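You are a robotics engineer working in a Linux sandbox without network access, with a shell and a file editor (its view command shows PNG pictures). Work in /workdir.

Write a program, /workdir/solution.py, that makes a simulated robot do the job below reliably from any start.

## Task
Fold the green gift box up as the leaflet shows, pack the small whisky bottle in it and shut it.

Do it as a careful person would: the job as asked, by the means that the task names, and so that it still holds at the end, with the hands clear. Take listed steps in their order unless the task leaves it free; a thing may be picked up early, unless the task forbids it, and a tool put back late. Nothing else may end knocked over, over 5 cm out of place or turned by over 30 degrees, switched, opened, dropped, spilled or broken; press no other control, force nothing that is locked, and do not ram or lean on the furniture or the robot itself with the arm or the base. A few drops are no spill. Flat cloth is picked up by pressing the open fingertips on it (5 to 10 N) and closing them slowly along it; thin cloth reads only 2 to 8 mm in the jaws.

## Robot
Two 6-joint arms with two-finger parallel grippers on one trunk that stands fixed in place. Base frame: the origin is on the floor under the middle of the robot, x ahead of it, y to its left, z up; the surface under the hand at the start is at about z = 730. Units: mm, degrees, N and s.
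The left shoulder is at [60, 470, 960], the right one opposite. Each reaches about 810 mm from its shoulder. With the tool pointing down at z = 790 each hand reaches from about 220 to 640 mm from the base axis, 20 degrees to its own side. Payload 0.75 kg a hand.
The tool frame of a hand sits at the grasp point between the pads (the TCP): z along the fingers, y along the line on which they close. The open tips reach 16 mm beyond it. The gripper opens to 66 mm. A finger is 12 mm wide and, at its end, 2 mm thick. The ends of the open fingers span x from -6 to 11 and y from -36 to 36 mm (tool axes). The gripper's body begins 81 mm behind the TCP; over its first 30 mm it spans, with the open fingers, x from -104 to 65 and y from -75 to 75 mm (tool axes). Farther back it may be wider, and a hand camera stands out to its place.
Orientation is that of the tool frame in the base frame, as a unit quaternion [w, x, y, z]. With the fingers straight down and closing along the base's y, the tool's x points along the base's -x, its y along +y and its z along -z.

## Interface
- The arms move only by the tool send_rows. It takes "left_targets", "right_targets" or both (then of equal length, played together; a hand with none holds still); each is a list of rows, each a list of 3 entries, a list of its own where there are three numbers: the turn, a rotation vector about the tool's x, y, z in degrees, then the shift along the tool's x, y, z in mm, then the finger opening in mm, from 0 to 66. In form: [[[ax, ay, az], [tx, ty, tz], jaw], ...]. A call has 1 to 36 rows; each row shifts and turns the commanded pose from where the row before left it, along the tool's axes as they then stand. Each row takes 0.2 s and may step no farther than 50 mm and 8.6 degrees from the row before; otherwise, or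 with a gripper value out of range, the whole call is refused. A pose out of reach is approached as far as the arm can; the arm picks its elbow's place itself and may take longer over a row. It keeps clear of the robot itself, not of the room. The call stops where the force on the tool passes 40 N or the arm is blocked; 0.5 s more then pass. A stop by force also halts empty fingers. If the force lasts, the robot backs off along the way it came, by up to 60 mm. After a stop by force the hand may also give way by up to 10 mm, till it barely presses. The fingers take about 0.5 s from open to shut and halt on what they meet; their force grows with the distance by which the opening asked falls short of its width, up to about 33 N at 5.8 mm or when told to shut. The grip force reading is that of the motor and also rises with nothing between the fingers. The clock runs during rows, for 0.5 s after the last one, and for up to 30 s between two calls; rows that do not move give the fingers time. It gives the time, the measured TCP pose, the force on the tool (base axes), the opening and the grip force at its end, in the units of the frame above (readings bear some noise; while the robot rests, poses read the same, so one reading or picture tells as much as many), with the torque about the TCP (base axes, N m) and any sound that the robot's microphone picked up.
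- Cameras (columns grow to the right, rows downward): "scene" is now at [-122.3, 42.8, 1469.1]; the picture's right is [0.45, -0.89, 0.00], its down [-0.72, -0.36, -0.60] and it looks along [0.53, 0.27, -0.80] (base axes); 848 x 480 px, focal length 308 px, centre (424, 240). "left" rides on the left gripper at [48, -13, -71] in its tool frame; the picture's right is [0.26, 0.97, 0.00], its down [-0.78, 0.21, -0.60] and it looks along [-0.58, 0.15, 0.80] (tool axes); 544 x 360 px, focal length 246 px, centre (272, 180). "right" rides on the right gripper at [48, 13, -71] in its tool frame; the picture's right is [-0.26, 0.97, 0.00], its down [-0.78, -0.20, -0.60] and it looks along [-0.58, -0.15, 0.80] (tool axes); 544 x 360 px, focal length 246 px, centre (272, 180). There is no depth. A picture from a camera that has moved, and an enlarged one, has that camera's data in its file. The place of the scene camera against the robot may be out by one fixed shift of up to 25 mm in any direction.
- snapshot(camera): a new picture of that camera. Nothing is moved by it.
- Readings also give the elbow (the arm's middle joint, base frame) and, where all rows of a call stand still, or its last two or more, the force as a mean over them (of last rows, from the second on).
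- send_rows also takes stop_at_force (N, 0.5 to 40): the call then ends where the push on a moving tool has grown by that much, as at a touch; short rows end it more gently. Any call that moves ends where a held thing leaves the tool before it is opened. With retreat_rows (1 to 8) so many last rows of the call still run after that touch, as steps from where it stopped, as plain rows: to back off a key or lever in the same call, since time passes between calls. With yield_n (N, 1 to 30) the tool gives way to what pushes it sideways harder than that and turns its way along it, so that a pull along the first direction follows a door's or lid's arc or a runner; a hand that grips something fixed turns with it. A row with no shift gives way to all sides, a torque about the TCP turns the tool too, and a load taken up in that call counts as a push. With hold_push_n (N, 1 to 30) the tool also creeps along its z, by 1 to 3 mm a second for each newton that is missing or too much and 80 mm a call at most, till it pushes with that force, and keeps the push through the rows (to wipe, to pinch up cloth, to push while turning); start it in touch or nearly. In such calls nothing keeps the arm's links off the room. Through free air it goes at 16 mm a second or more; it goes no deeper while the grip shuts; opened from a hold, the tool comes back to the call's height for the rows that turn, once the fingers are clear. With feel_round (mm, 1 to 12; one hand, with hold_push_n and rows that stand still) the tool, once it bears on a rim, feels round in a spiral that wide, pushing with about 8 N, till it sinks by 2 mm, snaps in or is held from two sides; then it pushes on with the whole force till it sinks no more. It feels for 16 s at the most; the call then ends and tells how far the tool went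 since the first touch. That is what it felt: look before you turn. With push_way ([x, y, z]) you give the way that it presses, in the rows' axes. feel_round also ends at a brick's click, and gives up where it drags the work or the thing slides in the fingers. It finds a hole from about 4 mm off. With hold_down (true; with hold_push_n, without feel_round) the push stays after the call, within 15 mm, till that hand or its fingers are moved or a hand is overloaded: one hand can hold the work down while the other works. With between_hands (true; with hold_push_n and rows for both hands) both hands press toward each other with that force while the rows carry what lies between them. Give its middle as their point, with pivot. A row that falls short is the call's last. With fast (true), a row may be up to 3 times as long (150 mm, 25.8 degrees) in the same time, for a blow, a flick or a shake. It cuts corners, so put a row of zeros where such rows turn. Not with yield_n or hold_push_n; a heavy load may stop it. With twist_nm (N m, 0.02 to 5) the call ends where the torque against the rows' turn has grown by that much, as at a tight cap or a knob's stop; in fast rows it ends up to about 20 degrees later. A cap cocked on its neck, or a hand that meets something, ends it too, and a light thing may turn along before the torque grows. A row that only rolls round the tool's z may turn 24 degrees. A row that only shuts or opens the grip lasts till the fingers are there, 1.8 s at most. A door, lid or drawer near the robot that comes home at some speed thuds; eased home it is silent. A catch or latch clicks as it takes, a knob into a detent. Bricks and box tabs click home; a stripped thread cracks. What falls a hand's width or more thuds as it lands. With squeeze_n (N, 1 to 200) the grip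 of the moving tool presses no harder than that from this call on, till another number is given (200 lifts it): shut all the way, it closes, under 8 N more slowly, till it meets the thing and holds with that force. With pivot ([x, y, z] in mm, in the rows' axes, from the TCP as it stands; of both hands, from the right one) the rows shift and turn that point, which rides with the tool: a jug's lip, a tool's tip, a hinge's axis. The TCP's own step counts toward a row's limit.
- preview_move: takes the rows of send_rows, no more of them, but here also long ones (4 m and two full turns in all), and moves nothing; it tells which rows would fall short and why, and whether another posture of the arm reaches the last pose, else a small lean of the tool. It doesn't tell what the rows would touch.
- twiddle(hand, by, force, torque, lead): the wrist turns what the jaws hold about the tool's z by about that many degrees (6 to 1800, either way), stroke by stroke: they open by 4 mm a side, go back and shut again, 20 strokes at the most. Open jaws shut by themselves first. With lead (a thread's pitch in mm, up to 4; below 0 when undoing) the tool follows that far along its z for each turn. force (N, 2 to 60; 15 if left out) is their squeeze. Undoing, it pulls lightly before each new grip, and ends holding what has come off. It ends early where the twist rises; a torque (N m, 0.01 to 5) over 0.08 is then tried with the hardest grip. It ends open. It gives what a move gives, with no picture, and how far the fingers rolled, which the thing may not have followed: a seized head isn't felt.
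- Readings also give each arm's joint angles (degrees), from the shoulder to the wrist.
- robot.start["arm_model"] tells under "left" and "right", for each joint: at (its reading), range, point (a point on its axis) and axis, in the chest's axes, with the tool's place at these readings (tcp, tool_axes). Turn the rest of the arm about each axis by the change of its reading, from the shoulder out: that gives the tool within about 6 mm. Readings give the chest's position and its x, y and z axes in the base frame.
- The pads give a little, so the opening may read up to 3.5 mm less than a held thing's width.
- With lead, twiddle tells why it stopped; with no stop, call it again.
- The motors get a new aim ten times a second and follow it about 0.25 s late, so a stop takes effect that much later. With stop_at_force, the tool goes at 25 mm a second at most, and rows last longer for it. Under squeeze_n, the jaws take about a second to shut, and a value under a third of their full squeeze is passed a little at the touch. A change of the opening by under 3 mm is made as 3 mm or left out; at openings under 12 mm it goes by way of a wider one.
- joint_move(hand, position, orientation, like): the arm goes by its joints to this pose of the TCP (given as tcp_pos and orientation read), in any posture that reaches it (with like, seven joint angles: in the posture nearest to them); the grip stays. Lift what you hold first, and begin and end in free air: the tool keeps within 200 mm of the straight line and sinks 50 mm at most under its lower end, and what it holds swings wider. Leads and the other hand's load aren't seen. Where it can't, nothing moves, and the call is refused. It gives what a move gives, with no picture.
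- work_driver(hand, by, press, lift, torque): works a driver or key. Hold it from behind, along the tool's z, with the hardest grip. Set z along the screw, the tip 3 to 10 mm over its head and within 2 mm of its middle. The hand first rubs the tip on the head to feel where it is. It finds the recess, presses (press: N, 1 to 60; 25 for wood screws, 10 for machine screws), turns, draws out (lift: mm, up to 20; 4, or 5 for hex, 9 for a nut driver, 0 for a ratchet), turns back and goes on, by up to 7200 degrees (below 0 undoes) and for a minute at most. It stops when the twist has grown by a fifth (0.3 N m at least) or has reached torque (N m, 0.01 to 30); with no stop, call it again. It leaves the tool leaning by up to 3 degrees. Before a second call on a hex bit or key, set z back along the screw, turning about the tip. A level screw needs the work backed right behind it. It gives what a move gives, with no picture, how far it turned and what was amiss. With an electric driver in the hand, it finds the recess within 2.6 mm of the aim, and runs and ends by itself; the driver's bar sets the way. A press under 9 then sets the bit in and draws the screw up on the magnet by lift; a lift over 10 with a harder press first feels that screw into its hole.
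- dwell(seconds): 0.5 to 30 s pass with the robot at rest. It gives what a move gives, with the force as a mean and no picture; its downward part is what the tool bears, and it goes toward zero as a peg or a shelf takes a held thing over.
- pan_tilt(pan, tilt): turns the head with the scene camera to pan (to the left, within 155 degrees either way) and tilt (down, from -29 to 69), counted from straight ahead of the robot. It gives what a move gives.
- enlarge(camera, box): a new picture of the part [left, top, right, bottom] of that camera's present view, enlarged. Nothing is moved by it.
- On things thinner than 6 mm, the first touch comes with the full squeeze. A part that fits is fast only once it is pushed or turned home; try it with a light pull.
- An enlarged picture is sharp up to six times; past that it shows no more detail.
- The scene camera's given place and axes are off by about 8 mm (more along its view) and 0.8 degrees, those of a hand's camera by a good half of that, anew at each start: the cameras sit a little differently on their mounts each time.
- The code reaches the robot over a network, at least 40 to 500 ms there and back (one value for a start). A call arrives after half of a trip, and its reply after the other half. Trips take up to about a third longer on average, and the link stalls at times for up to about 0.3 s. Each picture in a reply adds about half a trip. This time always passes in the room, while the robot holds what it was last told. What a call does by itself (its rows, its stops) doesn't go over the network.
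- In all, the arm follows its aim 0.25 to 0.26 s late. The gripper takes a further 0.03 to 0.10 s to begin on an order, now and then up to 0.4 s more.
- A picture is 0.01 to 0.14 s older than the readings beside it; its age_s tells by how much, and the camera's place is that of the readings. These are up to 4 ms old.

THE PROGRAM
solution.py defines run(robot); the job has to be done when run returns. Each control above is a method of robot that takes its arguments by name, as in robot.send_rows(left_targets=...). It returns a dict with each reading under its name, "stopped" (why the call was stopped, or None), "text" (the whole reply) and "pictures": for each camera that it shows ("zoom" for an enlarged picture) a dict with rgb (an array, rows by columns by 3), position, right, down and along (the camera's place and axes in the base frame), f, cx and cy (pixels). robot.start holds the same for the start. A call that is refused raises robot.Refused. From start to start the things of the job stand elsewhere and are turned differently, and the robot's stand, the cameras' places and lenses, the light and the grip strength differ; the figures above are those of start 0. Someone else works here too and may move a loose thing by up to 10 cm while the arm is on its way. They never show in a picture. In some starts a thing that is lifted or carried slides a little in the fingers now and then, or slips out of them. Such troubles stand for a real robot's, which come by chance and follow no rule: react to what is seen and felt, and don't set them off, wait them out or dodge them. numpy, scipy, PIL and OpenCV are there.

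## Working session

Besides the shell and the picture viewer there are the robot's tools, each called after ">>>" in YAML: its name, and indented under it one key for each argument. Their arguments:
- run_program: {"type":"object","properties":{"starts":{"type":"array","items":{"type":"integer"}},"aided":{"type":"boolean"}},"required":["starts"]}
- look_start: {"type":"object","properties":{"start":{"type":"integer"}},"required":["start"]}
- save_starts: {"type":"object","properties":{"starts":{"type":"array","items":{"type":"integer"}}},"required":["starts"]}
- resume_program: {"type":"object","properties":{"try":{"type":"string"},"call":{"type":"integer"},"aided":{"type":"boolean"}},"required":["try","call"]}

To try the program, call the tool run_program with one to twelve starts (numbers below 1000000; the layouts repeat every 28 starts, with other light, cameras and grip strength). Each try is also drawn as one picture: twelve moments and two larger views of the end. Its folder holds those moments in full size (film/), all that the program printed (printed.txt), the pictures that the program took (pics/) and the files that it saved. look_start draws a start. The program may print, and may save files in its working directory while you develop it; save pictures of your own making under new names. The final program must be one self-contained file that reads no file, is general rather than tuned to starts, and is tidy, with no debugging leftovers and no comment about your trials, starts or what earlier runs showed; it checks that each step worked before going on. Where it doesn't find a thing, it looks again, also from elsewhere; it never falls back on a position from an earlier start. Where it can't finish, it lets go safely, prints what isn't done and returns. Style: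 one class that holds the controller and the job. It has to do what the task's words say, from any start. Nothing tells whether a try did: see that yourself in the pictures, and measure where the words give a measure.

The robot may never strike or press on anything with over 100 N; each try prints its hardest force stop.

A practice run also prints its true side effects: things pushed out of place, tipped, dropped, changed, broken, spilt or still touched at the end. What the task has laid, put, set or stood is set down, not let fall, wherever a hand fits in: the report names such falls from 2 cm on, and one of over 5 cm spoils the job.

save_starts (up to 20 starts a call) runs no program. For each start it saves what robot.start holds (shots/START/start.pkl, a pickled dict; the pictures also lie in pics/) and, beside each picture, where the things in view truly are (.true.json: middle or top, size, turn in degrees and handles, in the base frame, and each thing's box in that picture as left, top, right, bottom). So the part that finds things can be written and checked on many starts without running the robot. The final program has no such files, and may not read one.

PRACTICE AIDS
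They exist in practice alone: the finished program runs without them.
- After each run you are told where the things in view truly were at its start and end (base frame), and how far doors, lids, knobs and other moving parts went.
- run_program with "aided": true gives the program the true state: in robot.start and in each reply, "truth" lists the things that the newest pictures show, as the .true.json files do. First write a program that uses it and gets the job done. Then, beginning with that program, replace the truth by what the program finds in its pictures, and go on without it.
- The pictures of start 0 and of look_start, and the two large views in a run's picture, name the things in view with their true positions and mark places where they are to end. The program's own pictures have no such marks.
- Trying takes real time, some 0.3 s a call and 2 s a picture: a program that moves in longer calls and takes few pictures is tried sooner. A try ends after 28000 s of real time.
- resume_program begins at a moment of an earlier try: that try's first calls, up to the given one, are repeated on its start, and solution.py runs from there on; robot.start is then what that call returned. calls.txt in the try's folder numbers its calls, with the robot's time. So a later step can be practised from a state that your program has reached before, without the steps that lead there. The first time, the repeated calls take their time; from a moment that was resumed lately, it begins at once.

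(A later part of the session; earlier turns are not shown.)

```bash
cd /workdir && ls && wc -l src/* && cat src/00_head* src/10_motion*
```

```text
__pycache__
bak
build.sh
dev
lf
ll
mz
pics
runs
shots
showtruth.py
solution.py
src
start0
  128 src/00_head.py
  233 src/05_vision.py
  262 src/10_motion.py
  148 src/20_looks.py
  146 src/30_hands.py
   81 src/35_bottle.py
   91 src/40_walls.py
   81 src/50_sides.py
   86 src/60_lid.py
   94 src/70_job.py
    4 src/99_run.py
 1354 total
"""Folds the green roll-end gift box, lays the whisky bottle in it and shuts the lid.

Lengths are in mm, angles in degrees. The box frame has its origin in the middle of the box's floor at table height,
X along the long side, Y toward the lid and Z up. A hand's pose is that of the point between its fingertips.
"""
import re
from contextlib import suppress
from itertools import product
from types import SimpleNamespace

import cv2
import numpy as np
from scipy.optimize import least_squares, minimize
from scipy.spatial.transform import Rotation

HANDS = ("left", "right")
SIDE = {"left": -1, "right": 1}                          # sign of a hand's own side along the box's X
UP = np.array([0., 0., 1.])
TABLE = 730.
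CARD = 1.6
EASY_PLACE = (388., 12.)                                 # where both hands reach all round the box
TIP = 16.                                                # the fingertips reach this far beyond the TCP
HULL = np.array([(0, 0, 0), (-104, 0, -112), (65, 0, -85)] + [(x, y, -97) for x in (-32, 32) for y in (-75, 75)])
JOINTS = [0, 1, 3, 4, 5, 6]                              # entries of a joint reading that move
FRICTION = np.array([.3, 1.4, .41, .12, .09, .3])        # degrees that a joint trails; the shoulder's lift per m of lever
SAG = np.array([0., 2.67, 1.23, 0., 1.6, 0.])            # degrees that a joint sags per m of the hand's lever
GIVE = np.array([.8, .216, .25, 3., 1.5, 5.])            # degrees that a joint yields per N m

# How far the readings may be out: an arm's six joints, its camera's place and turn, its base; the scene camera's.
ERROR_SPREAD = {**dict.fromkeys(HANDS, np.array([2, .5, .5, 4, 2.5, 2.5, 4, 4, 4, .4, .4, .4, 3, 3, 2])),
                "scene": np.array([16, 16, 16, .6, .6, .6])}
WOOD = np.array([-.2, .37])                              # usual log(green / red) and log(green / blue) of the table
EDGE_NOISE = 1.5                                         # pixels
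BOTTLE_SEEN = .06                                        # least product of the whisky's and the cap's match
GRID = 3.
GROUND = np.stack(np.meshgrid(np.arange(150, 820, GRID), np.arange(-510, 511, GRID), [TABLE], indexing="ij"), -1)[:, :, 0]

# Rough outline of the flat blank.
OUTLINE = np.array([(0, -81), (11, -92), (100, -90), (124, -75), (124, -48), (167, -45), (167, 45), (124, 48), (124, 75),
                    (100, 90), (78, 94), (105, 135), (105, 175), (68, 190), (65, 216), (46, 228)])
OUTLINE = np.float32([*OUTLINE, *OUTLINE[::-1] * [-1, 1]])

# Panels of the blank: the panel that each hangs on, the middle of its crease, and its outline when flat.
PANELS = {
    "floor": (None, (0, 0), [(80.8, -51), (80.8, 51)]),
    "front": ("floor", (0, -51), [(0, -81.4), (7.8, -84.6), (11, -92.4), (78.4, -92.4), (78.4, -51)]),
    "back": ("floor", (0, 51), [(78.4, 51), (78.4, 93)]),
    "lid": ("back", (0, 93), [(72.6, 93), (72.6, 192.3)]),
    "tuck": ("lid", (0, 192.3), [(67.8, 192.3), (67.8, 206), (65.5, 216), (57, 225.5), (46, 228.7)])}
PANELS = {name: (parent, crease, half + [(-x, y) for x, y in half[::-1] if x])
          for name, (parent, crease, half) in PANELS.items()}
PANELS.update({
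    f"{hand} {name}": (parent.format(hand), (side * crease[0], crease[1]), [(side * x, y) for x, y in outline[::side]])
    for hand, side in SIDE.items() for name, (parent, crease, outline) in {
        "front ear": ("front", (78.4, -72.5), [(78.4, -91), (100.5, -89.5), (124.5, -75), (124.5, -56), (121, -52.5),
                                               (78.4, -52.5)]),
        "back ear": ("back", (78.4, 72.5), [(78.4, 52.5), (121, 52.5), (124.5, 56), (124.5, 75), (100.5, 89.5),
                                            (78.4, 91)]),
        "outer": ("floor", (80.8, 0), [(80.8, -51), (122.8, -51), (122.8, 51), (80.8, 51)]),
        "top": ("{} outer", (122.8, 0), [(122.8, -48.5), (127.7, -48.2), (127.7, 48.2), (122.8, 48.5)]),
        "inner": ("{} top", (127.7, 0), [(127.7, -48.2), (167, -45.5), (167, 45.5), (127.7, 48.2)]),
        "wing": ("lid", (72.6, 142), [(72.6, 95), (81, 98), (90.5, 108), (105.3, 135.5), (105.3, 175.5),
                                      (72.6, 187)])}.items()})
CREASES = list(PANELS)[1:]
SQUARE = (80, 104)                                       # a crease that rests between these angles counts as folded
SWEEP = {"front": (0, 120), "back": (0, 120), "ear": (-60, 110), "outer": (0, 100), "top": (0, 100), "inner": (0, 100),
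         "wing": (-20, 96), "lid": (-60, 95), "tuck": (-10, 110)}

# The whisky and the cap, as rings round the bottle's middle: x through its thickness, y across its width, z to the cap.
RING = np.array([(np.cos(a), np.sin(a)) for a in np.radians(np.arange(7.5, 360, 15))])
WHISKY = np.array([(*point, z) for z, half in ((-63, (12.5, 27)), (12, (12.5, 27)), (22, (12, 22)))
                   for point in np.sign(RING) * np.abs(RING) ** .55 * half])
CAP = np.array([(*point, z) for z in (47.5, 66) for point in 12 * RING])


class Failed(Exception):
    """A step could not be done."""


def unit(v):
    v = np.asarray(v, float)
    return v / np.maximum(np.linalg.norm(v, axis=-1, keepdims=True), 1e-9)


def turn(vector):
    """Rotation matrix of a rotation vector in degrees."""
    return cv2.Rodrigues(np.radians(np.asarray(vector, float)))[0]


def turn_of(matrix):
    """Rotation vector in degrees of a rotation matrix."""
    return np.degrees(Rotation.from_matrix(matrix).as_rotvec())


def nearest_rotation(matrix):
    u, _, vt = np.linalg.svd(matrix)
    return u @ vt


def cross(a, b):
    return a[..., [1, 2, 0]] * b[..., [2, 0, 1]] - a[..., [2, 0, 1]] * b[..., [1, 2, 0]]


def lean(tilt, heading, roll=0.):
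    """Tool axes with the fingers `tilt` off straight down toward `heading`; at roll 0 the hand camera is underneath."""
    return turn([0, 0, heading]) @ turn([0, 180 - tilt, 0]) @ turn([0, 0, roll])


DRAG = {hand: lean(25, 85 * side) for hand, side in SIDE.items()}      # tool axes for sliding the blank


def wrap(angle, period=360.):
    return (angle + period / 2) % period - period / 2


def fold(angles):
    """Turn and shift that take each panel from the flat blank to its place at these crease angles."""
    places = {}
    for name, (parent, (x, y), _) in PANELS.items():
        rot, shift = places.get(parent, (np.eye(3), np.zeros(3)))
        if parent:
            crease, outward = np.array([x, y, CARD / 2]), np.array([np.sign(x), 0 if x else np.sign(y), 0])
            bend = turn(cross(outward, UP) * angles.get(name, 0.))
            rot, shift = rot @ bend, shift + rot @ (crease - bend @ crease)
        places[name] = rot, shift
    return places


class GiftBoxJob:
    """Controller for the two arms and the steps of the job."""

    def __init__(self, robot):
        self.robot = robot
        self.now = dict(robot.start)
        self.arm = {hand: self.new_arm(hand, robot.start["arm_model"][hand]) for hand in HANDS}
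        for hand, arm in self.arm.items():
            arm.sent = self.reading(hand)
            arm.q = self.joints(hand)
            arm.goal = self.pose(hand)
            view, (tip, tool) = view_of(robot.start["pictures"][hand]), arm.sent
            arm.lens = (view.position - tip) @ tool, tool.T @ view.axes
        self.errors = {source: np.zeros(len(spread)) for source, spread in ERROR_SPREAD.items()}
        self.sightings = []
        self.box = self.bottle = self.place = self.siding = self.overview = self.seen = None
        self.crease = dict.fromkeys(CREASES, 0.)
        self.clicks, self.latched, self.packed = 0, set(), False

    # ---------------------------------------------------------------- kinematics

    def new_arm(self, hand, model):
        chest = np.array(self.now["chest position"], float)
        axes = nearest_rotation(np.array(model["tool_axes"]).T)
        return SimpleNamespace(
            zero=np.array(model["at"])[JOINTS], limits=np.array(model["range"])[JOINTS],
            points=np.array(model["point"])[JOINTS] + chest, axes=unit(np.array(model["axis"])[JOINTS]),
            tip=np.array(model["tcp"]) + chest + TIP * axes[:, 2], tool=axes,
            offset=np.zeros(6), shift=np.zeros(3), way=np.zeros(6), doubt=2.,
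            jaw=float(self.now[hand + "_grip_width"]), push=np.zeros(3))

    def chain(self, hand, q):
        """Fingertip, tool axes, and the joints' points and axes at the joint angles q."""
        arm = self.arm[hand]
        rot, shift, points, axes = np.eye(3), np.zeros(3), np.empty((6, 3)), np.empty((6, 3))
        for j in range(6):
            points[j], axes[j] = rot @ arm.points[j] + shift, rot @ arm.axes[j]
            rot = rot @ turn(arm.axes[j] * (q[j] - arm.zero[j]))
            shift = points[j] - rot @ arm.points[j]
        return rot @ arm.tip + shift, rot @ arm.tool, points, axes

    def solve(self, hand, position, axes, q):
        """Joint angles near q that reach a pose, and the miss in mm."""
        low, high = self.arm[hand].limits.T
        for _ in range(50):
            tip, tool, points, spins = self.chain(hand, q)
            miss = np.r_[position - tip, 200 * cv2.Rodrigues(axes @ tool.T)[0].ravel()]
            if np.abs(miss).max() < .03:
                break
            jacobian = np.c_[cross(spins, tip - points), 200 * spins].T
            step = np.degrees(np.linalg.solve(jacobian.T @ jacobian + 16 * np.eye(6), jacobian.T @ miss))
            q = np.clip(q + step / max(1, np.abs(step).max() / 20), low, high)
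        return q, np.abs(miss).max()

    def posture(self, hand, position, axes):
        """Joint angles that reach a pose with the elbow up and the wrist bent forward, or None."""
        arm, side = self.arm[hand], SIDE[hand]
        wrist = position - 216 * axes[:, 2] - arm.points[1]
        bend = np.degrees(np.arccos(min(np.linalg.norm(wrist) / 606, .98)))
        sink = np.degrees(np.arctan2(-wrist[2], np.hypot(*wrist[:2])))
        q = np.array([side * np.degrees(np.arctan2(wrist[1], wrist[0])), 78.8 + sink - bend, 11.2 + 2 * bend, 0, 0, 0])
        along = axes[:, 2] @ self.chain(hand, q)[1]
        q[3:5] = np.degrees([side * np.arctan2(along[1], along[0]), np.arccos(np.clip(along[2], -1, 1))])
        q[5] = side * turn_of(self.chain(hand, q)[1].T @ axes)[2]
        q, miss = self.solve(hand, position, axes, np.clip(q, *arm.limits.T))
        return q if miss < 1 and (np.abs(q[[3, 5]]) < 172).all() else None

    def roomy(self, hand, position, axes):
        """Whether a pose can be reached with some play left in every joint."""
        q, arm = self.posture(hand, position, axes), self.arm[hand]
        return (q is not None and (q > arm.limits[:, 0] + 3).all() and (q < arm.limits[:, 1] - 3).all() and abs(q[4]) > 12
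                and np.linalg.norm(position - 216 * axes[:, 2] - arm.points[1]) < 588)

    def within_reach(self, hand, position, axes):
        """The position, drawn toward the middle of the hand's range as far as is needed; None if that does not help."""
        places = np.linspace(position, [370, -150 * SIDE[hand], position[2]], 11)
        return next((place for place in places if place[0] > 300 and self.roomy(hand, place, axes)), None)

    def reading(self, hand):
        """Fingertip pose as the motors tell it."""
        w, x, y, z = self.now[hand + "_orientation"]
        axes = Rotation.from_quat([x, y, z, w]).as_matrix()
        return np.array(self.now[hand + "_tcp_pos"]) + TIP * axes[:, 2], axes

    def joints(self, hand):
        return self.solve(hand, *self.reading(hand), np.array(self.now[hand + "_joint angles"])[JOINTS])[0]

    def pose(self, hand):
        """Fingertip pose with the arm's errors taken into account."""
        tip, tool = self.chain(hand, self.joints(hand) + self.arm[hand].offset)[:2]
        return tip + self.arm[hand].shift, tool

    # ---------------------------------------------------------------- motion

    def call(self, control, **arguments):
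        reply = getattr(self.robot, control)(**arguments)
        self.now.update(reply)
        self.clicks += bool(re.search(r"heard:.*click", reply["text"]))
        return reply

    def command(self, hand, q, push=np.zeros(3)):
        """Pose to command for the joint angles q: it leads each joint by its friction, its sag and the push asked for."""
        arm = self.arm[hand]
        tip, tool, points, spins = self.chain(hand, q)
        levers = cross(spins, tip - 100 * tool[:, 2] - points)[:, 2] / 1000
        lead = arm.way * FRICTION * [1, abs(levers[1]), 1, 1, 1, 1] + SAG * levers
        lead += GIVE * (cross(spins, tip - points) @ push) / 1000
        return self.chain(hand, np.clip(q + lead, *(arm.limits + [.3, -.3]).T))[:2]

    def learn(self, hand):
        """The robot does not tell the pose that it was last commanded; where a free hand has come to rest shows it."""
        arm = self.arm[hand]
        (sent, sent_axes), (seen, seen_axes) = arm.sent, self.command(hand, self.joints(hand))
        gain = arm.doubt / (arm.doubt + 1) * min(1, (2 + 5 * arm.doubt) / np.linalg.norm(seen - sent + 1e-6))
        arm.sent = sent + gain * (seen - sent), turn(gain * turn_of(seen_axes @ sent_axes.T)) @ sent_axes
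        arm.doubt = (1 - gain) * arm.doubt + .08

    def row(self, hand, position, axes, jaw, push):
        """Rows that bring a hand to a pose."""
        arm = self.arm[hand]
        q, miss = self.solve(hand, position - arm.shift, axes, arm.q + arm.offset)
        if miss > 5:
            raise Failed(f"the {hand} hand cannot reach {np.round(position)}")
        q = q - arm.offset
        moves = np.abs(q - arm.q) > .04
        arm.way = np.where(moves, np.sign(q - arm.q), arm.way)
        arm.q = np.where(moves, q, arm.q)
        (aim, aim_axes), (sent, sent_axes) = self.command(hand, q, push), arm.sent
        shift = aim - TIP * aim_axes[:, 2] - (sent - TIP * sent_axes[:, 2])
        spin = turn_of(sent_axes.T @ aim_axes)
        count = int(max(np.linalg.norm(shift) // 49.5, np.linalg.norm(spin) // 8.5)) + 1
        arm.sent, arm.goal, arm.jaw, arm.push = (aim, aim_axes), (position, axes), jaw, push
        return [[(spin / count).tolist(), ((sent_axes @ turn(spin * k / count)).T @ shift / count).tolist(), float(jaw)]
                for k in range(count)]

    def rows(self, paths):
        """Rows of equal number for the hands' paths, and for each row the number of its path entry."""
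        rows, entries = {hand: [] for hand in paths}, []
        before = {hand: SimpleNamespace(**vars(self.arm[hand])) for hand in paths}
        for k in range(max(map(len, paths.values()))):
            for hand, path in paths.items():
                try:
                    rows[hand] += self.row(hand, *path[k]) if k < len(path) else []
                except Failed:
                    self.arm.update(before)
                    raise
            entries += [k] * (max(map(len, rows.values())) - len(entries))
            for hand, own in rows.items():
                own += [[[0, 0, 0], [0, 0, 0], self.arm[hand].jaw]] * (len(entries) - len(own))
        return rows, entries

    def play(self, paths, free=True, carrying=False, **options):
        """Runs lists of (position, axes, jaw, push), one entry a row, for one hand or for both together.

        A `free` hand ends touching nothing."""
        for hand in paths:
            if not self.arm[hand].push.any():
                self.arm[hand].q = self.joints(hand)
        rows, entries = self.rows(paths)
        for k in range(0, len(entries), 36):
            targets = {hand + "_targets": own[k:k + 36] for hand, own in rows.items()}
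            stopped = self.call("send_rows", **targets, **options)["stopped"]
            for hand in re.findall(r"(left|right) hand out of reach", self.now["text"]):
                self.arm[hand].doubt = 9.
            if stopped:
                for hand in paths:
                    arm = self.arm[hand]
                    arm.sent, arm.goal, arm.push, arm.doubt = self.reading(hand), self.pose(hand), np.zeros(3), 9.
                number = re.search(r"row (\d+)", stopped)
                if carrying or not number or "left the tool" not in stopped:
                    raise Failed(stopped)
                rest = entries[min(k + int(number[1]), len(entries) - 1)]      # card has snapped out of a pinch: go on
                return self.play({hand: path[rest:] or path[-1:] for hand, path in paths.items()}, False, **options)
        for hand in paths:
            if free and not carrying and not self.arm[hand].push.any():
                self.learn(hand)

    def line(self, start, position=None, axes=None, jaw=None, push=None, speed=25., spin=6., ease=True):
        """Path from a path entry (or a hand's present goal) to a pose, at `speed` mm and `spin` degrees a row."""
        if isinstance(start, str):
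            arm = self.arm[start]
            start = (*arm.goal, arm.jaw, arm.push)
        old, old_axes, old_jaw, old_push = start
        new = old if position is None else np.asarray(position, float)
        rotation = np.zeros(3) if axes is None else turn_of(old_axes.T @ axes)
        push = np.zeros(3) if push is None else np.asarray(push, float)
        rows = max(np.linalg.norm(new - old) / speed, np.linalg.norm(rotation) / spin,
                   np.linalg.norm(push - old_push) / 4, 1)
        parts = np.linspace(0, 1, int(np.ceil(rows)) + 1)[1:]
        if ease and np.linalg.norm(new - old) * parts[0] > 6:
            parts = np.r_[parts[:-1], 1 - .45 * parts[0], 1 - .15 * parts[0], 1]
        return [(old + f * (new - old), old_axes @ turn(f * rotation), old_jaw if jaw is None else jaw,
                 old_push + f * (push - old_push)) for f in parts]

    def swing(self, hand, position, axes, jaw=None):
        """Path through free air along which the joints turn evenly, so that the wrist never meets its stops."""
        arm = self.arm[hand]
        begin, end = self.joints(hand) + arm.offset, self.posture(hand, position, axes)
        if end is None:
            raise Failed(f"the {hand} hand cannot reach {np.round(position)}")
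        count = int(max(np.abs(end - begin).max() / 7, np.linalg.norm(position - arm.goal[0]) / 35)) + 1
        parts = np.r_[np.arange(1, count) / count, 1 - .45 / count, 1 - .15 / count, 1]
        path, first, last = [], arm.goal[0][2] + (HULL @ arm.goal[1][2]).min(), position[2] + (HULL @ axes[2]).min()
        for f in parts:
            tip, tool = self.chain(hand, begin + f * (end - begin))[:2]
            tip[2] = max(tip[2], first + f * (last - first) - (HULL @ tool[2]).min())
            path.append((tip, tool, arm.jaw if jaw is None else jaw, np.zeros(3)))
        return path

    def route(self, hand, *legs):
        """Path through several legs, each a dict of the arguments of line()."""
        path = []
        for k, leg in enumerate(legs):
            path += self.line(path[-1] if path else hand, **{"ease": k == len(legs) - 1, **leg})
        return path

    def go(self, hand, position=None, axes=None, jaw=None, free=True, **how):
        self.play({hand: self.line(hand, position, axes, jaw, **how)}, free)

    def miss(self, hand):
        return self.pose(hand)[0] - self.arm[hand].goal[0]

    def compliance(self, hand):
        """How far a hand yields to a force, in mm per N."""
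        arm = self.arm[hand]
        tip, _, points, spins = self.chain(hand, arm.q + arm.offset)
        levers = cross(spins, tip - points)
        return levers.T * np.radians(GIVE) @ levers / 1000

    def effort(self, hand):
        """Force with which a hand bears on what it touches, from the push asked for and from how far it falls short."""
        return self.arm[hand].push - np.linalg.solve(self.compliance(hand), self.miss(hand))

    def settle(self, *hands, within=1.2):
        """Corrects free hands until they stand on their goals."""
        for _ in range(4):
            off = [hand for hand in hands if np.linalg.norm(self.miss(hand)) > within]
            if not off:
                return
            self.play({hand: self.line(hand) for hand in off})

    # ---------------------------------------------------------------- box frame

    def at(self, x, y, z):
        """Point of the box frame in the base frame."""
        return self.way(x, y, z) + [self.box[0], self.box[1], TABLE]

    def local(self, point):
        return (np.asarray(point) - self.at(0, 0, 0)) @ turn([0, 0, self.box[2]])

    def way(self, x, y, z):
        """Direction of the box frame in the base frame."""
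        return turn([0, 0, self.box[2]]) @ [x, y, z]

    def spot(self, panel, x, y, out, angles):
        """Base-frame place of the flat blank's point (x, y), `out` mm off the panel's outer face, at these angles."""
        rot, shift = fold(angles)[panel]
        return self.at(*(rot @ [x, y, -out] + shift))

    def aimed(self, tilt, heading, roll=0.):
        """lean() with the heading counted from the box's X."""
        return lean(tilt, heading + self.box[2], roll)
```

```bash
cd /workdir && cat src/30_hands* src/40_walls*
```

```text
    # ---------------------------------------------------------------- ways of using a hand

    @staticmethod
    def lower_pad(point, axes, jaw):
        """Where a hand stands when the end of its lower finger's pad is at the point."""
        return point + axes[:, 1] * np.sign(axes[2, 1]) * jaw / 2

    def approach(self, hand, position, axes, jaw, *more, watch=False):
        """Swings a free hand to a pose, goes on through more points and settles on the last.

        With `watch`, it first makes sure from that pose that the box is still there."""
        path = self.swing(hand, position, axes, jaw)
        if watch:
            self.play({hand: path})
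            self.check_still()
            path = []
        for k, point in enumerate(more):
            path += self.line(path[-1] if path else hand, point, speed=20., ease=k == len(more) - 1)
        self.play({hand: path})
        self.settle(hand)

    def withdraw(self, hand, *shifts):
        """Takes a hand off the work by these steps along the box's axes, to where its camera sees the box between the fingers."""
        if self.arm[hand].push[2] < -4:
            self.go(hand, push=-2 * UP)
        position, axes = self.pose(hand)
        self.arm[hand].goal = position, axes
        steps = position + np.cumsum([self.way(*shift) for shift in shifts], axis=0)
        self.play({hand: self.route(hand, *[dict(position=step, speed=20. if k else 8.) for k, step in enumerate(steps)])},
                  free=False)
        path = self.swing(hand, np.array([370., -250. * SIDE[hand], TABLE + 210]), lean(18, 92 * SIDE[hand]))
        self.play({hand: path + self.line(path[-1], jaw=66.)})

    def backward(self, hand, length):
        """Step back along a hand's fingers, in the box's axes."""
        return -length * self.pose(hand)[1][:, 2] @ turn([0, 0, self.box[2]])

    def let_go(self):
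        """Frees both hands from whatever they touch and takes them away: back along their fingers, or else straight up."""
        for back, hand in product((40, 0), HANDS[::-1]):
            self.arm[hand].goal = self.pose(hand)
            if self.pose(hand)[0][2] < TABLE + 190:
                with suppress(Failed, self.robot.Refused):
                    opened = self.line(hand, jaw=min(self.now[hand + "_grip_width"] + 20, 66.))[-1]
                    self.play({hand: self.line(hand) + [opened] * 3}, free=False, squeeze_n=200)
                    self.withdraw(hand, self.backward(hand, back) + 10 * UP, self.backward(hand, back / 2) + 50 * UP)

    def hold(self, hand, x, y, axes, jaw=60., force=18., height=CARD, watch=False):
        """Presses the box on the table with both fingertips."""
        over = self.at(x, y, height + 13)
        self.approach(hand, over - 90 * axes[:, 2] + 40 * UP, axes, jaw, over, watch=watch)
        self.press(hand, self.at(x, y, height + 1.5 + 6 * abs(axes[2, 0])), force)

    def press(self, hand, point, force):
        """Sets a hand down on a point and has it bear straight down with this force."""
        self.go(hand, point, push=-8 * UP, speed=4.)
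        self.go(hand, push=np.clip(self.arm[hand].push - self.effort(hand), -8, 8) - force * UP)

    def check_held(self):
        """Finds the box again once a hand holds it."""
        if self.locate() > 16:
            raise Failed("the box has moved under the hand")

    def check_followed(self, hand, trouble):
        """Fails if a hand or its fingers have been kept from where they were sent."""
        if np.linalg.norm(self.miss(hand)) > 9 or self.now[hand + "_grip_width"] > self.arm[hand].jaw + 5:
            raise Failed(trouble)

    def bear(self, hand, way, within=.7):
        """Pushes harder or less hard along a direction until a loaded hand stands on its goal."""
        for _ in range(5):
            short = -self.miss(hand) @ way
            if abs(short) < within:
                return
            self.go(hand, push=self.arm[hand].push + np.clip(.7 * short / (way @ self.compliance(hand) @ way), -3, 3) * way)

    def set_jaw(self, hand, jaw):
        self.play({hand: self.line(hand, jaw=jaw) * 4}, free=False)

    def pinch(self, hand, grip, axes, *waypoints, watch=False):
        """Comes in by these offsets from the grip, along the box's axes, and shuts the fingers on the card."""
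        first, *more = (grip + self.way(*offset) for offset in waypoints)
        self.approach(hand, first, axes, 32., *more, grip, watch=watch)
        self.set_jaw(hand, 0.)

    def release(self, hand, *shifts):
        self.set_jaw(hand, 26.)
        self.withdraw(hand, *shifts)

    def pinch_front(self, hand):
        """Takes the upright front wall between the fingers: low while it is loose, else clear of wings and bottle."""
        side, (x, y) = SIDE[hand], (52, -81) if len(self.latched) == 2 else (15, -64)
        grip = self.spot("front", side * x, y, -CARD / 2, self.crease)
        self.pinch(hand, grip, self.aimed(41, 90 + 90 * side), (72 * side, 0, 103), (0, 0, 40), watch=True)
        return grip

    def drag(self, grips, shift, spin=0.):
        """Slides the blank under the fingertips of one hand, or turns it too under those of both."""
        for hand, grip in grips.items():
            self.hold(hand, *self.local(grip)[:2], DRAG[hand], jaw=12., force=10.)
        self.check_still()
        middle, paths = self.at(0, 42, 0), {}
        parts = np.linspace(0, 1, int(max(np.linalg.norm(shift) / 10, abs(spin) / 5)) + 4)
        for hand in grips:
            position, axes = self.arm[hand].goal
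            points = np.array([middle + f * shift + turn([0, 0, f * spin]) @ (position - middle) for f in parts])
            paths[hand] = [(point, axes, 12., 4 * way - 9 * UP) for point, way in zip(points, unit(np.gradient(points, axis=0)))]
            paths[hand] += [paths[hand][-1], (points[-1], axes, 12., -9 * UP)]
        self.play(paths)
        self.box = np.r_[(middle + shift + turn([0, 0, spin]) @ (self.at(0, 0, 0) - middle))[:2], self.box[2] + spin]
        for hand in grips:
            self.withdraw(hand, (0, 0, 40))

    def place_blank(self):
        """One stroke toward the work place: the blank is slid there first and then turned about its middle."""
        middle, spin = self.at(0, 42, 0), wrap(-90 - self.box[2])
        shift = np.r_[self.place + [42, 0], TABLE] - middle
        spin /= max(np.ceil(abs(spin) / 72), 1)
        spoke = np.outer(range(135, 0, -5), turn([0, 0, -spin / 2])[:, 1])          # near the middle, fingers would slip
        grips = {hand: next(point for point in middle - side * spoke
                            if cv2.pointPolygonTest(OUTLINE, self.local(point)[:2].tolist(), True) > 16)
                 for hand, side in SIDE.items()}
        if np.linalg.norm(shift) < 45 and abs(spin) > 3 and all(self.roomy(hand, grips[hand], DRAG[hand]) for hand in HANDS):
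            self.drag(grips, shift, spin)
        else:
            hand, grip = HANDS[int(middle[1] < 0)], middle + [np.clip(330 - middle[0], 0, 80), 0, 0]
            parts = [f for f in np.linspace(1, .1, 10) if self.roomy(hand, grip + f * shift, DRAG[hand])]
            self.drag({hand: grip}, max(parts, default=1) * shift)

    def slide_box(self):
        """Slides the box by its upright front wall to the work place, and sets it square to the robot."""
        hand = "left" if self.box[1] > EASY_PLACE[1] else "right"
        grip = self.local(self.pinch_front(hand))
        self.box = np.r_[self.place, -90]
        axes = self.aimed(41, 90 + 90 * SIDE[hand])
        self.play({hand: self.route(hand, dict(position=self.arm[hand].goal[0] + 6 * UP, speed=3.),
                                    dict(position=self.at(*grip) + 6 * UP, axes=axes, speed=8., spin=3.),
                                    dict(position=self.at(*grip), speed=3.))}, free=False)
        self.release(hand, (SIDE[hand] * 10, 0, 40), (SIDE[hand] * 30, 0, 40))

    def square_up(self, within=14.):
        """Brings the box to the work place, unless it stands there."""
        step = self.place_blank if self.crease["front"] < 60 else self.slide_box
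        self.ensure("placing the box", lambda _: step(), self.locate, tries=9, done=lambda: (
            np.linalg.norm(self.box[:2] - self.place) < within and abs(wrap(self.box[2] + 90)) < 2 + within / 3.5))

    # ---------------------------------------------------------------- front and back walls

    def pry(self, hand, x, jaw):
        """Pushes lightly on the flat front wall's edge and lifts it by friction."""
        for attempt in range(8):
            axes, inward = self.aimed(4, 90, -90), self.way(0, 1, 0)
            edge, force = self.lower_pad(self.at(x, -92.4, 0), axes, jaw), 4 * inward
            start = edge - 5 * inward
            if attempt:
                self.play({hand: self.route(hand, *[dict(position=start + z * UP, axes=axes, speed=9.) for z in (26, 8)])})
                self.settle(hand, within=2.)
            else:
                self.approach(hand, start + 90 * UP, axes, jaw, start + 8 * UP)
            path = self.route(hand, dict(position=start, push=-2 * UP, speed=3.), dict(position=edge, push=force / 2 - 2 * UP, speed=1.5),
                              *[dict(push=part * force - down * UP) for part, down in ((.75, 2), (1, 2), (1, 1), (1, 0))])
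            path += [(edge + z * UP + z * z / 100 * inward, axes, jaw, force) for z in np.r_[.8:12:.8, 12:25:1.2]]
            self.play({hand: path + self.line(path[-1], push=force / 2)})
            self.locate({"front": (0, 80)})
            if self.crease["front"] > 18:
                return
        raise Failed("no finger got under the front wall")

    def fold_front(self, peak):
        """Lifts the front wall and bends it well past upright, since the crease springs back by about half."""
        def place(angle, off=0.):
            axes, jaw = self.aimed(np.interp(angle, [26, 55], [6, 28]), 90, -90), np.interp(angle, [75, 115], [60, 28])
            point = self.spot("front", x, -51 - np.interp(angle, [26, 50, 70], [41.4, 36, 34]), off, {"front": angle})
            inward, across = turn([-angle, 0, 0])[:, 1:].T
            push = np.interp(angle, [26, 45, 70], [4, 2, 0]) * inward + angle / 55 * across
            return self.lower_pad(point, axes, jaw), axes, jaw, self.way(*push) * (not off)

        hand, x, begin = "right", 26., max(self.crease["front"], 26)
        self.hold("left", -16, 28, self.aimed(45, 0), jaw=34.)
        self.check_held()
        if self.crease["front"] < 18:
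            self.pry(hand, x, 60.)
            begin = np.clip(self.crease["front"], 26, 50)
        else:
            start, axes, jaw, _ = place(begin, 10)
            self.approach(hand, start + 90 * UP, axes, jaw, start)
        self.play({hand: [place(angle) for angle in np.r_[begin:60:2, max(begin, 60):peak:5, peak]]})
        self.bear(hand, -UP)
        self.play({hand: [place(angle, .1) for angle in np.linspace(peak, 75, 10)]}, free=False)
        self.crease.update({"front": 90, "left front ear": -37, "right front ear": -37})
        self.withdraw(hand, (0, -12, 15), (0, 0, 80))
        self.withdraw("left", (-15, 0, 40), (-15, 0, 40))

    def lift_back(self):
        """Lifts the lid by a wing, close to the back wall, until that wall stays half up."""
        hand, jaw = "right", 34.
        axes = self.aimed(52, 170, 90)
        down = self.pinch_front("left")
        self.go("left", down + 45 * UP, speed=6., free=False)
        start, under = (self.lower_pad(self.at(x, 110, 3), axes, jaw) for x in (114, 72))
        self.approach(hand, start + self.way(30, 0, 100), axes, jaw, start + 10 * UP, start)
        self.go(hand, under, speed=5., free=False)
        self.go("left", down, speed=6., free=False)
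        self.set_jaw("left", 60.)
        self.go("left", down + self.way(0, 6, 4), turn(self.way(-4, 0, 0)) @ self.arm["left"].goal[1], free=False)
        self.press("left", [*(down + self.way(0, 6, 0))[:2], TABLE + 8], 17.)
        path = []
        for angle in range(15, 96, 5):
            axes = self.aimed(55, np.interp(angle, [10, 95], [170, 188]), 100 - angle)
            point = self.spot("back", 72, 108, np.interp(angle, [15, 80], [8, 0]), {"back": angle})
            path.append((point + axes[:, 1] * jaw / 2, axes, jaw, self.way(-1, 0, 0)))
        self.play({hand: path}, free=False)
        self.play({hand: path[-2:3:-2]}, free=False)
        self.crease["back"] = 42
        self.withdraw(hand, (35, 0, 14), (40, 0, 60))
        self.withdraw("left", (-15, 0, 40), (-15, 0, 40))

    def bend_back(self, peak):
        """Pushes the back wall over to `peak` with the shut fingers."""
        def place(angle, off=0.):
            tilt, heading, x, y, out = (np.interp(angle, [45, 90, 115, 140, 160], values) for values in (
                (56, 48, 42, 36, 30), (186, 208, 208, 207, 205), (72, 56, 46, 40, 35), (104, 107, 104, 89, 87), (12, 3, 2, 3, 3)))
            push = self.way(*turn([angle, 0, 0])[:, 2]) * np.interp(angle, [60, 120, 160], [0, 2, 6]) * (not off)
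            return self.spot("back", x, y, out + off, {"back": angle}), self.aimed(tilt, heading), 0., push

        hand, begin = "right", self.crease["back"]
        self.hold("left", -147, 0, self.aimed(45, 0), jaw=66., watch=True)
        self.check_held()
        start, axes = place(begin, 10)[:2]
        self.approach(hand, start + self.way(75, 10, 90), axes, 0., start + self.way(45, 5, 16), start)
        self.play({hand: [place(angle) for angle in np.linspace(begin, peak, int(peak - begin) // 5)]}, free=False)
        self.bear(hand, self.way(*turn([peak, 0, 0])[:, 2]))
        self.play({hand: [place(angle, 1) for angle in np.linspace(peak, 75, 12)]}, free=False)
        self.crease.update({"back": 90, "left back ear": -15, "right back ear": -15})
        self.withdraw(hand, (35, 20, 25), (40, 0, 60))
        self.withdraw("left", (0, 0, 40))
```

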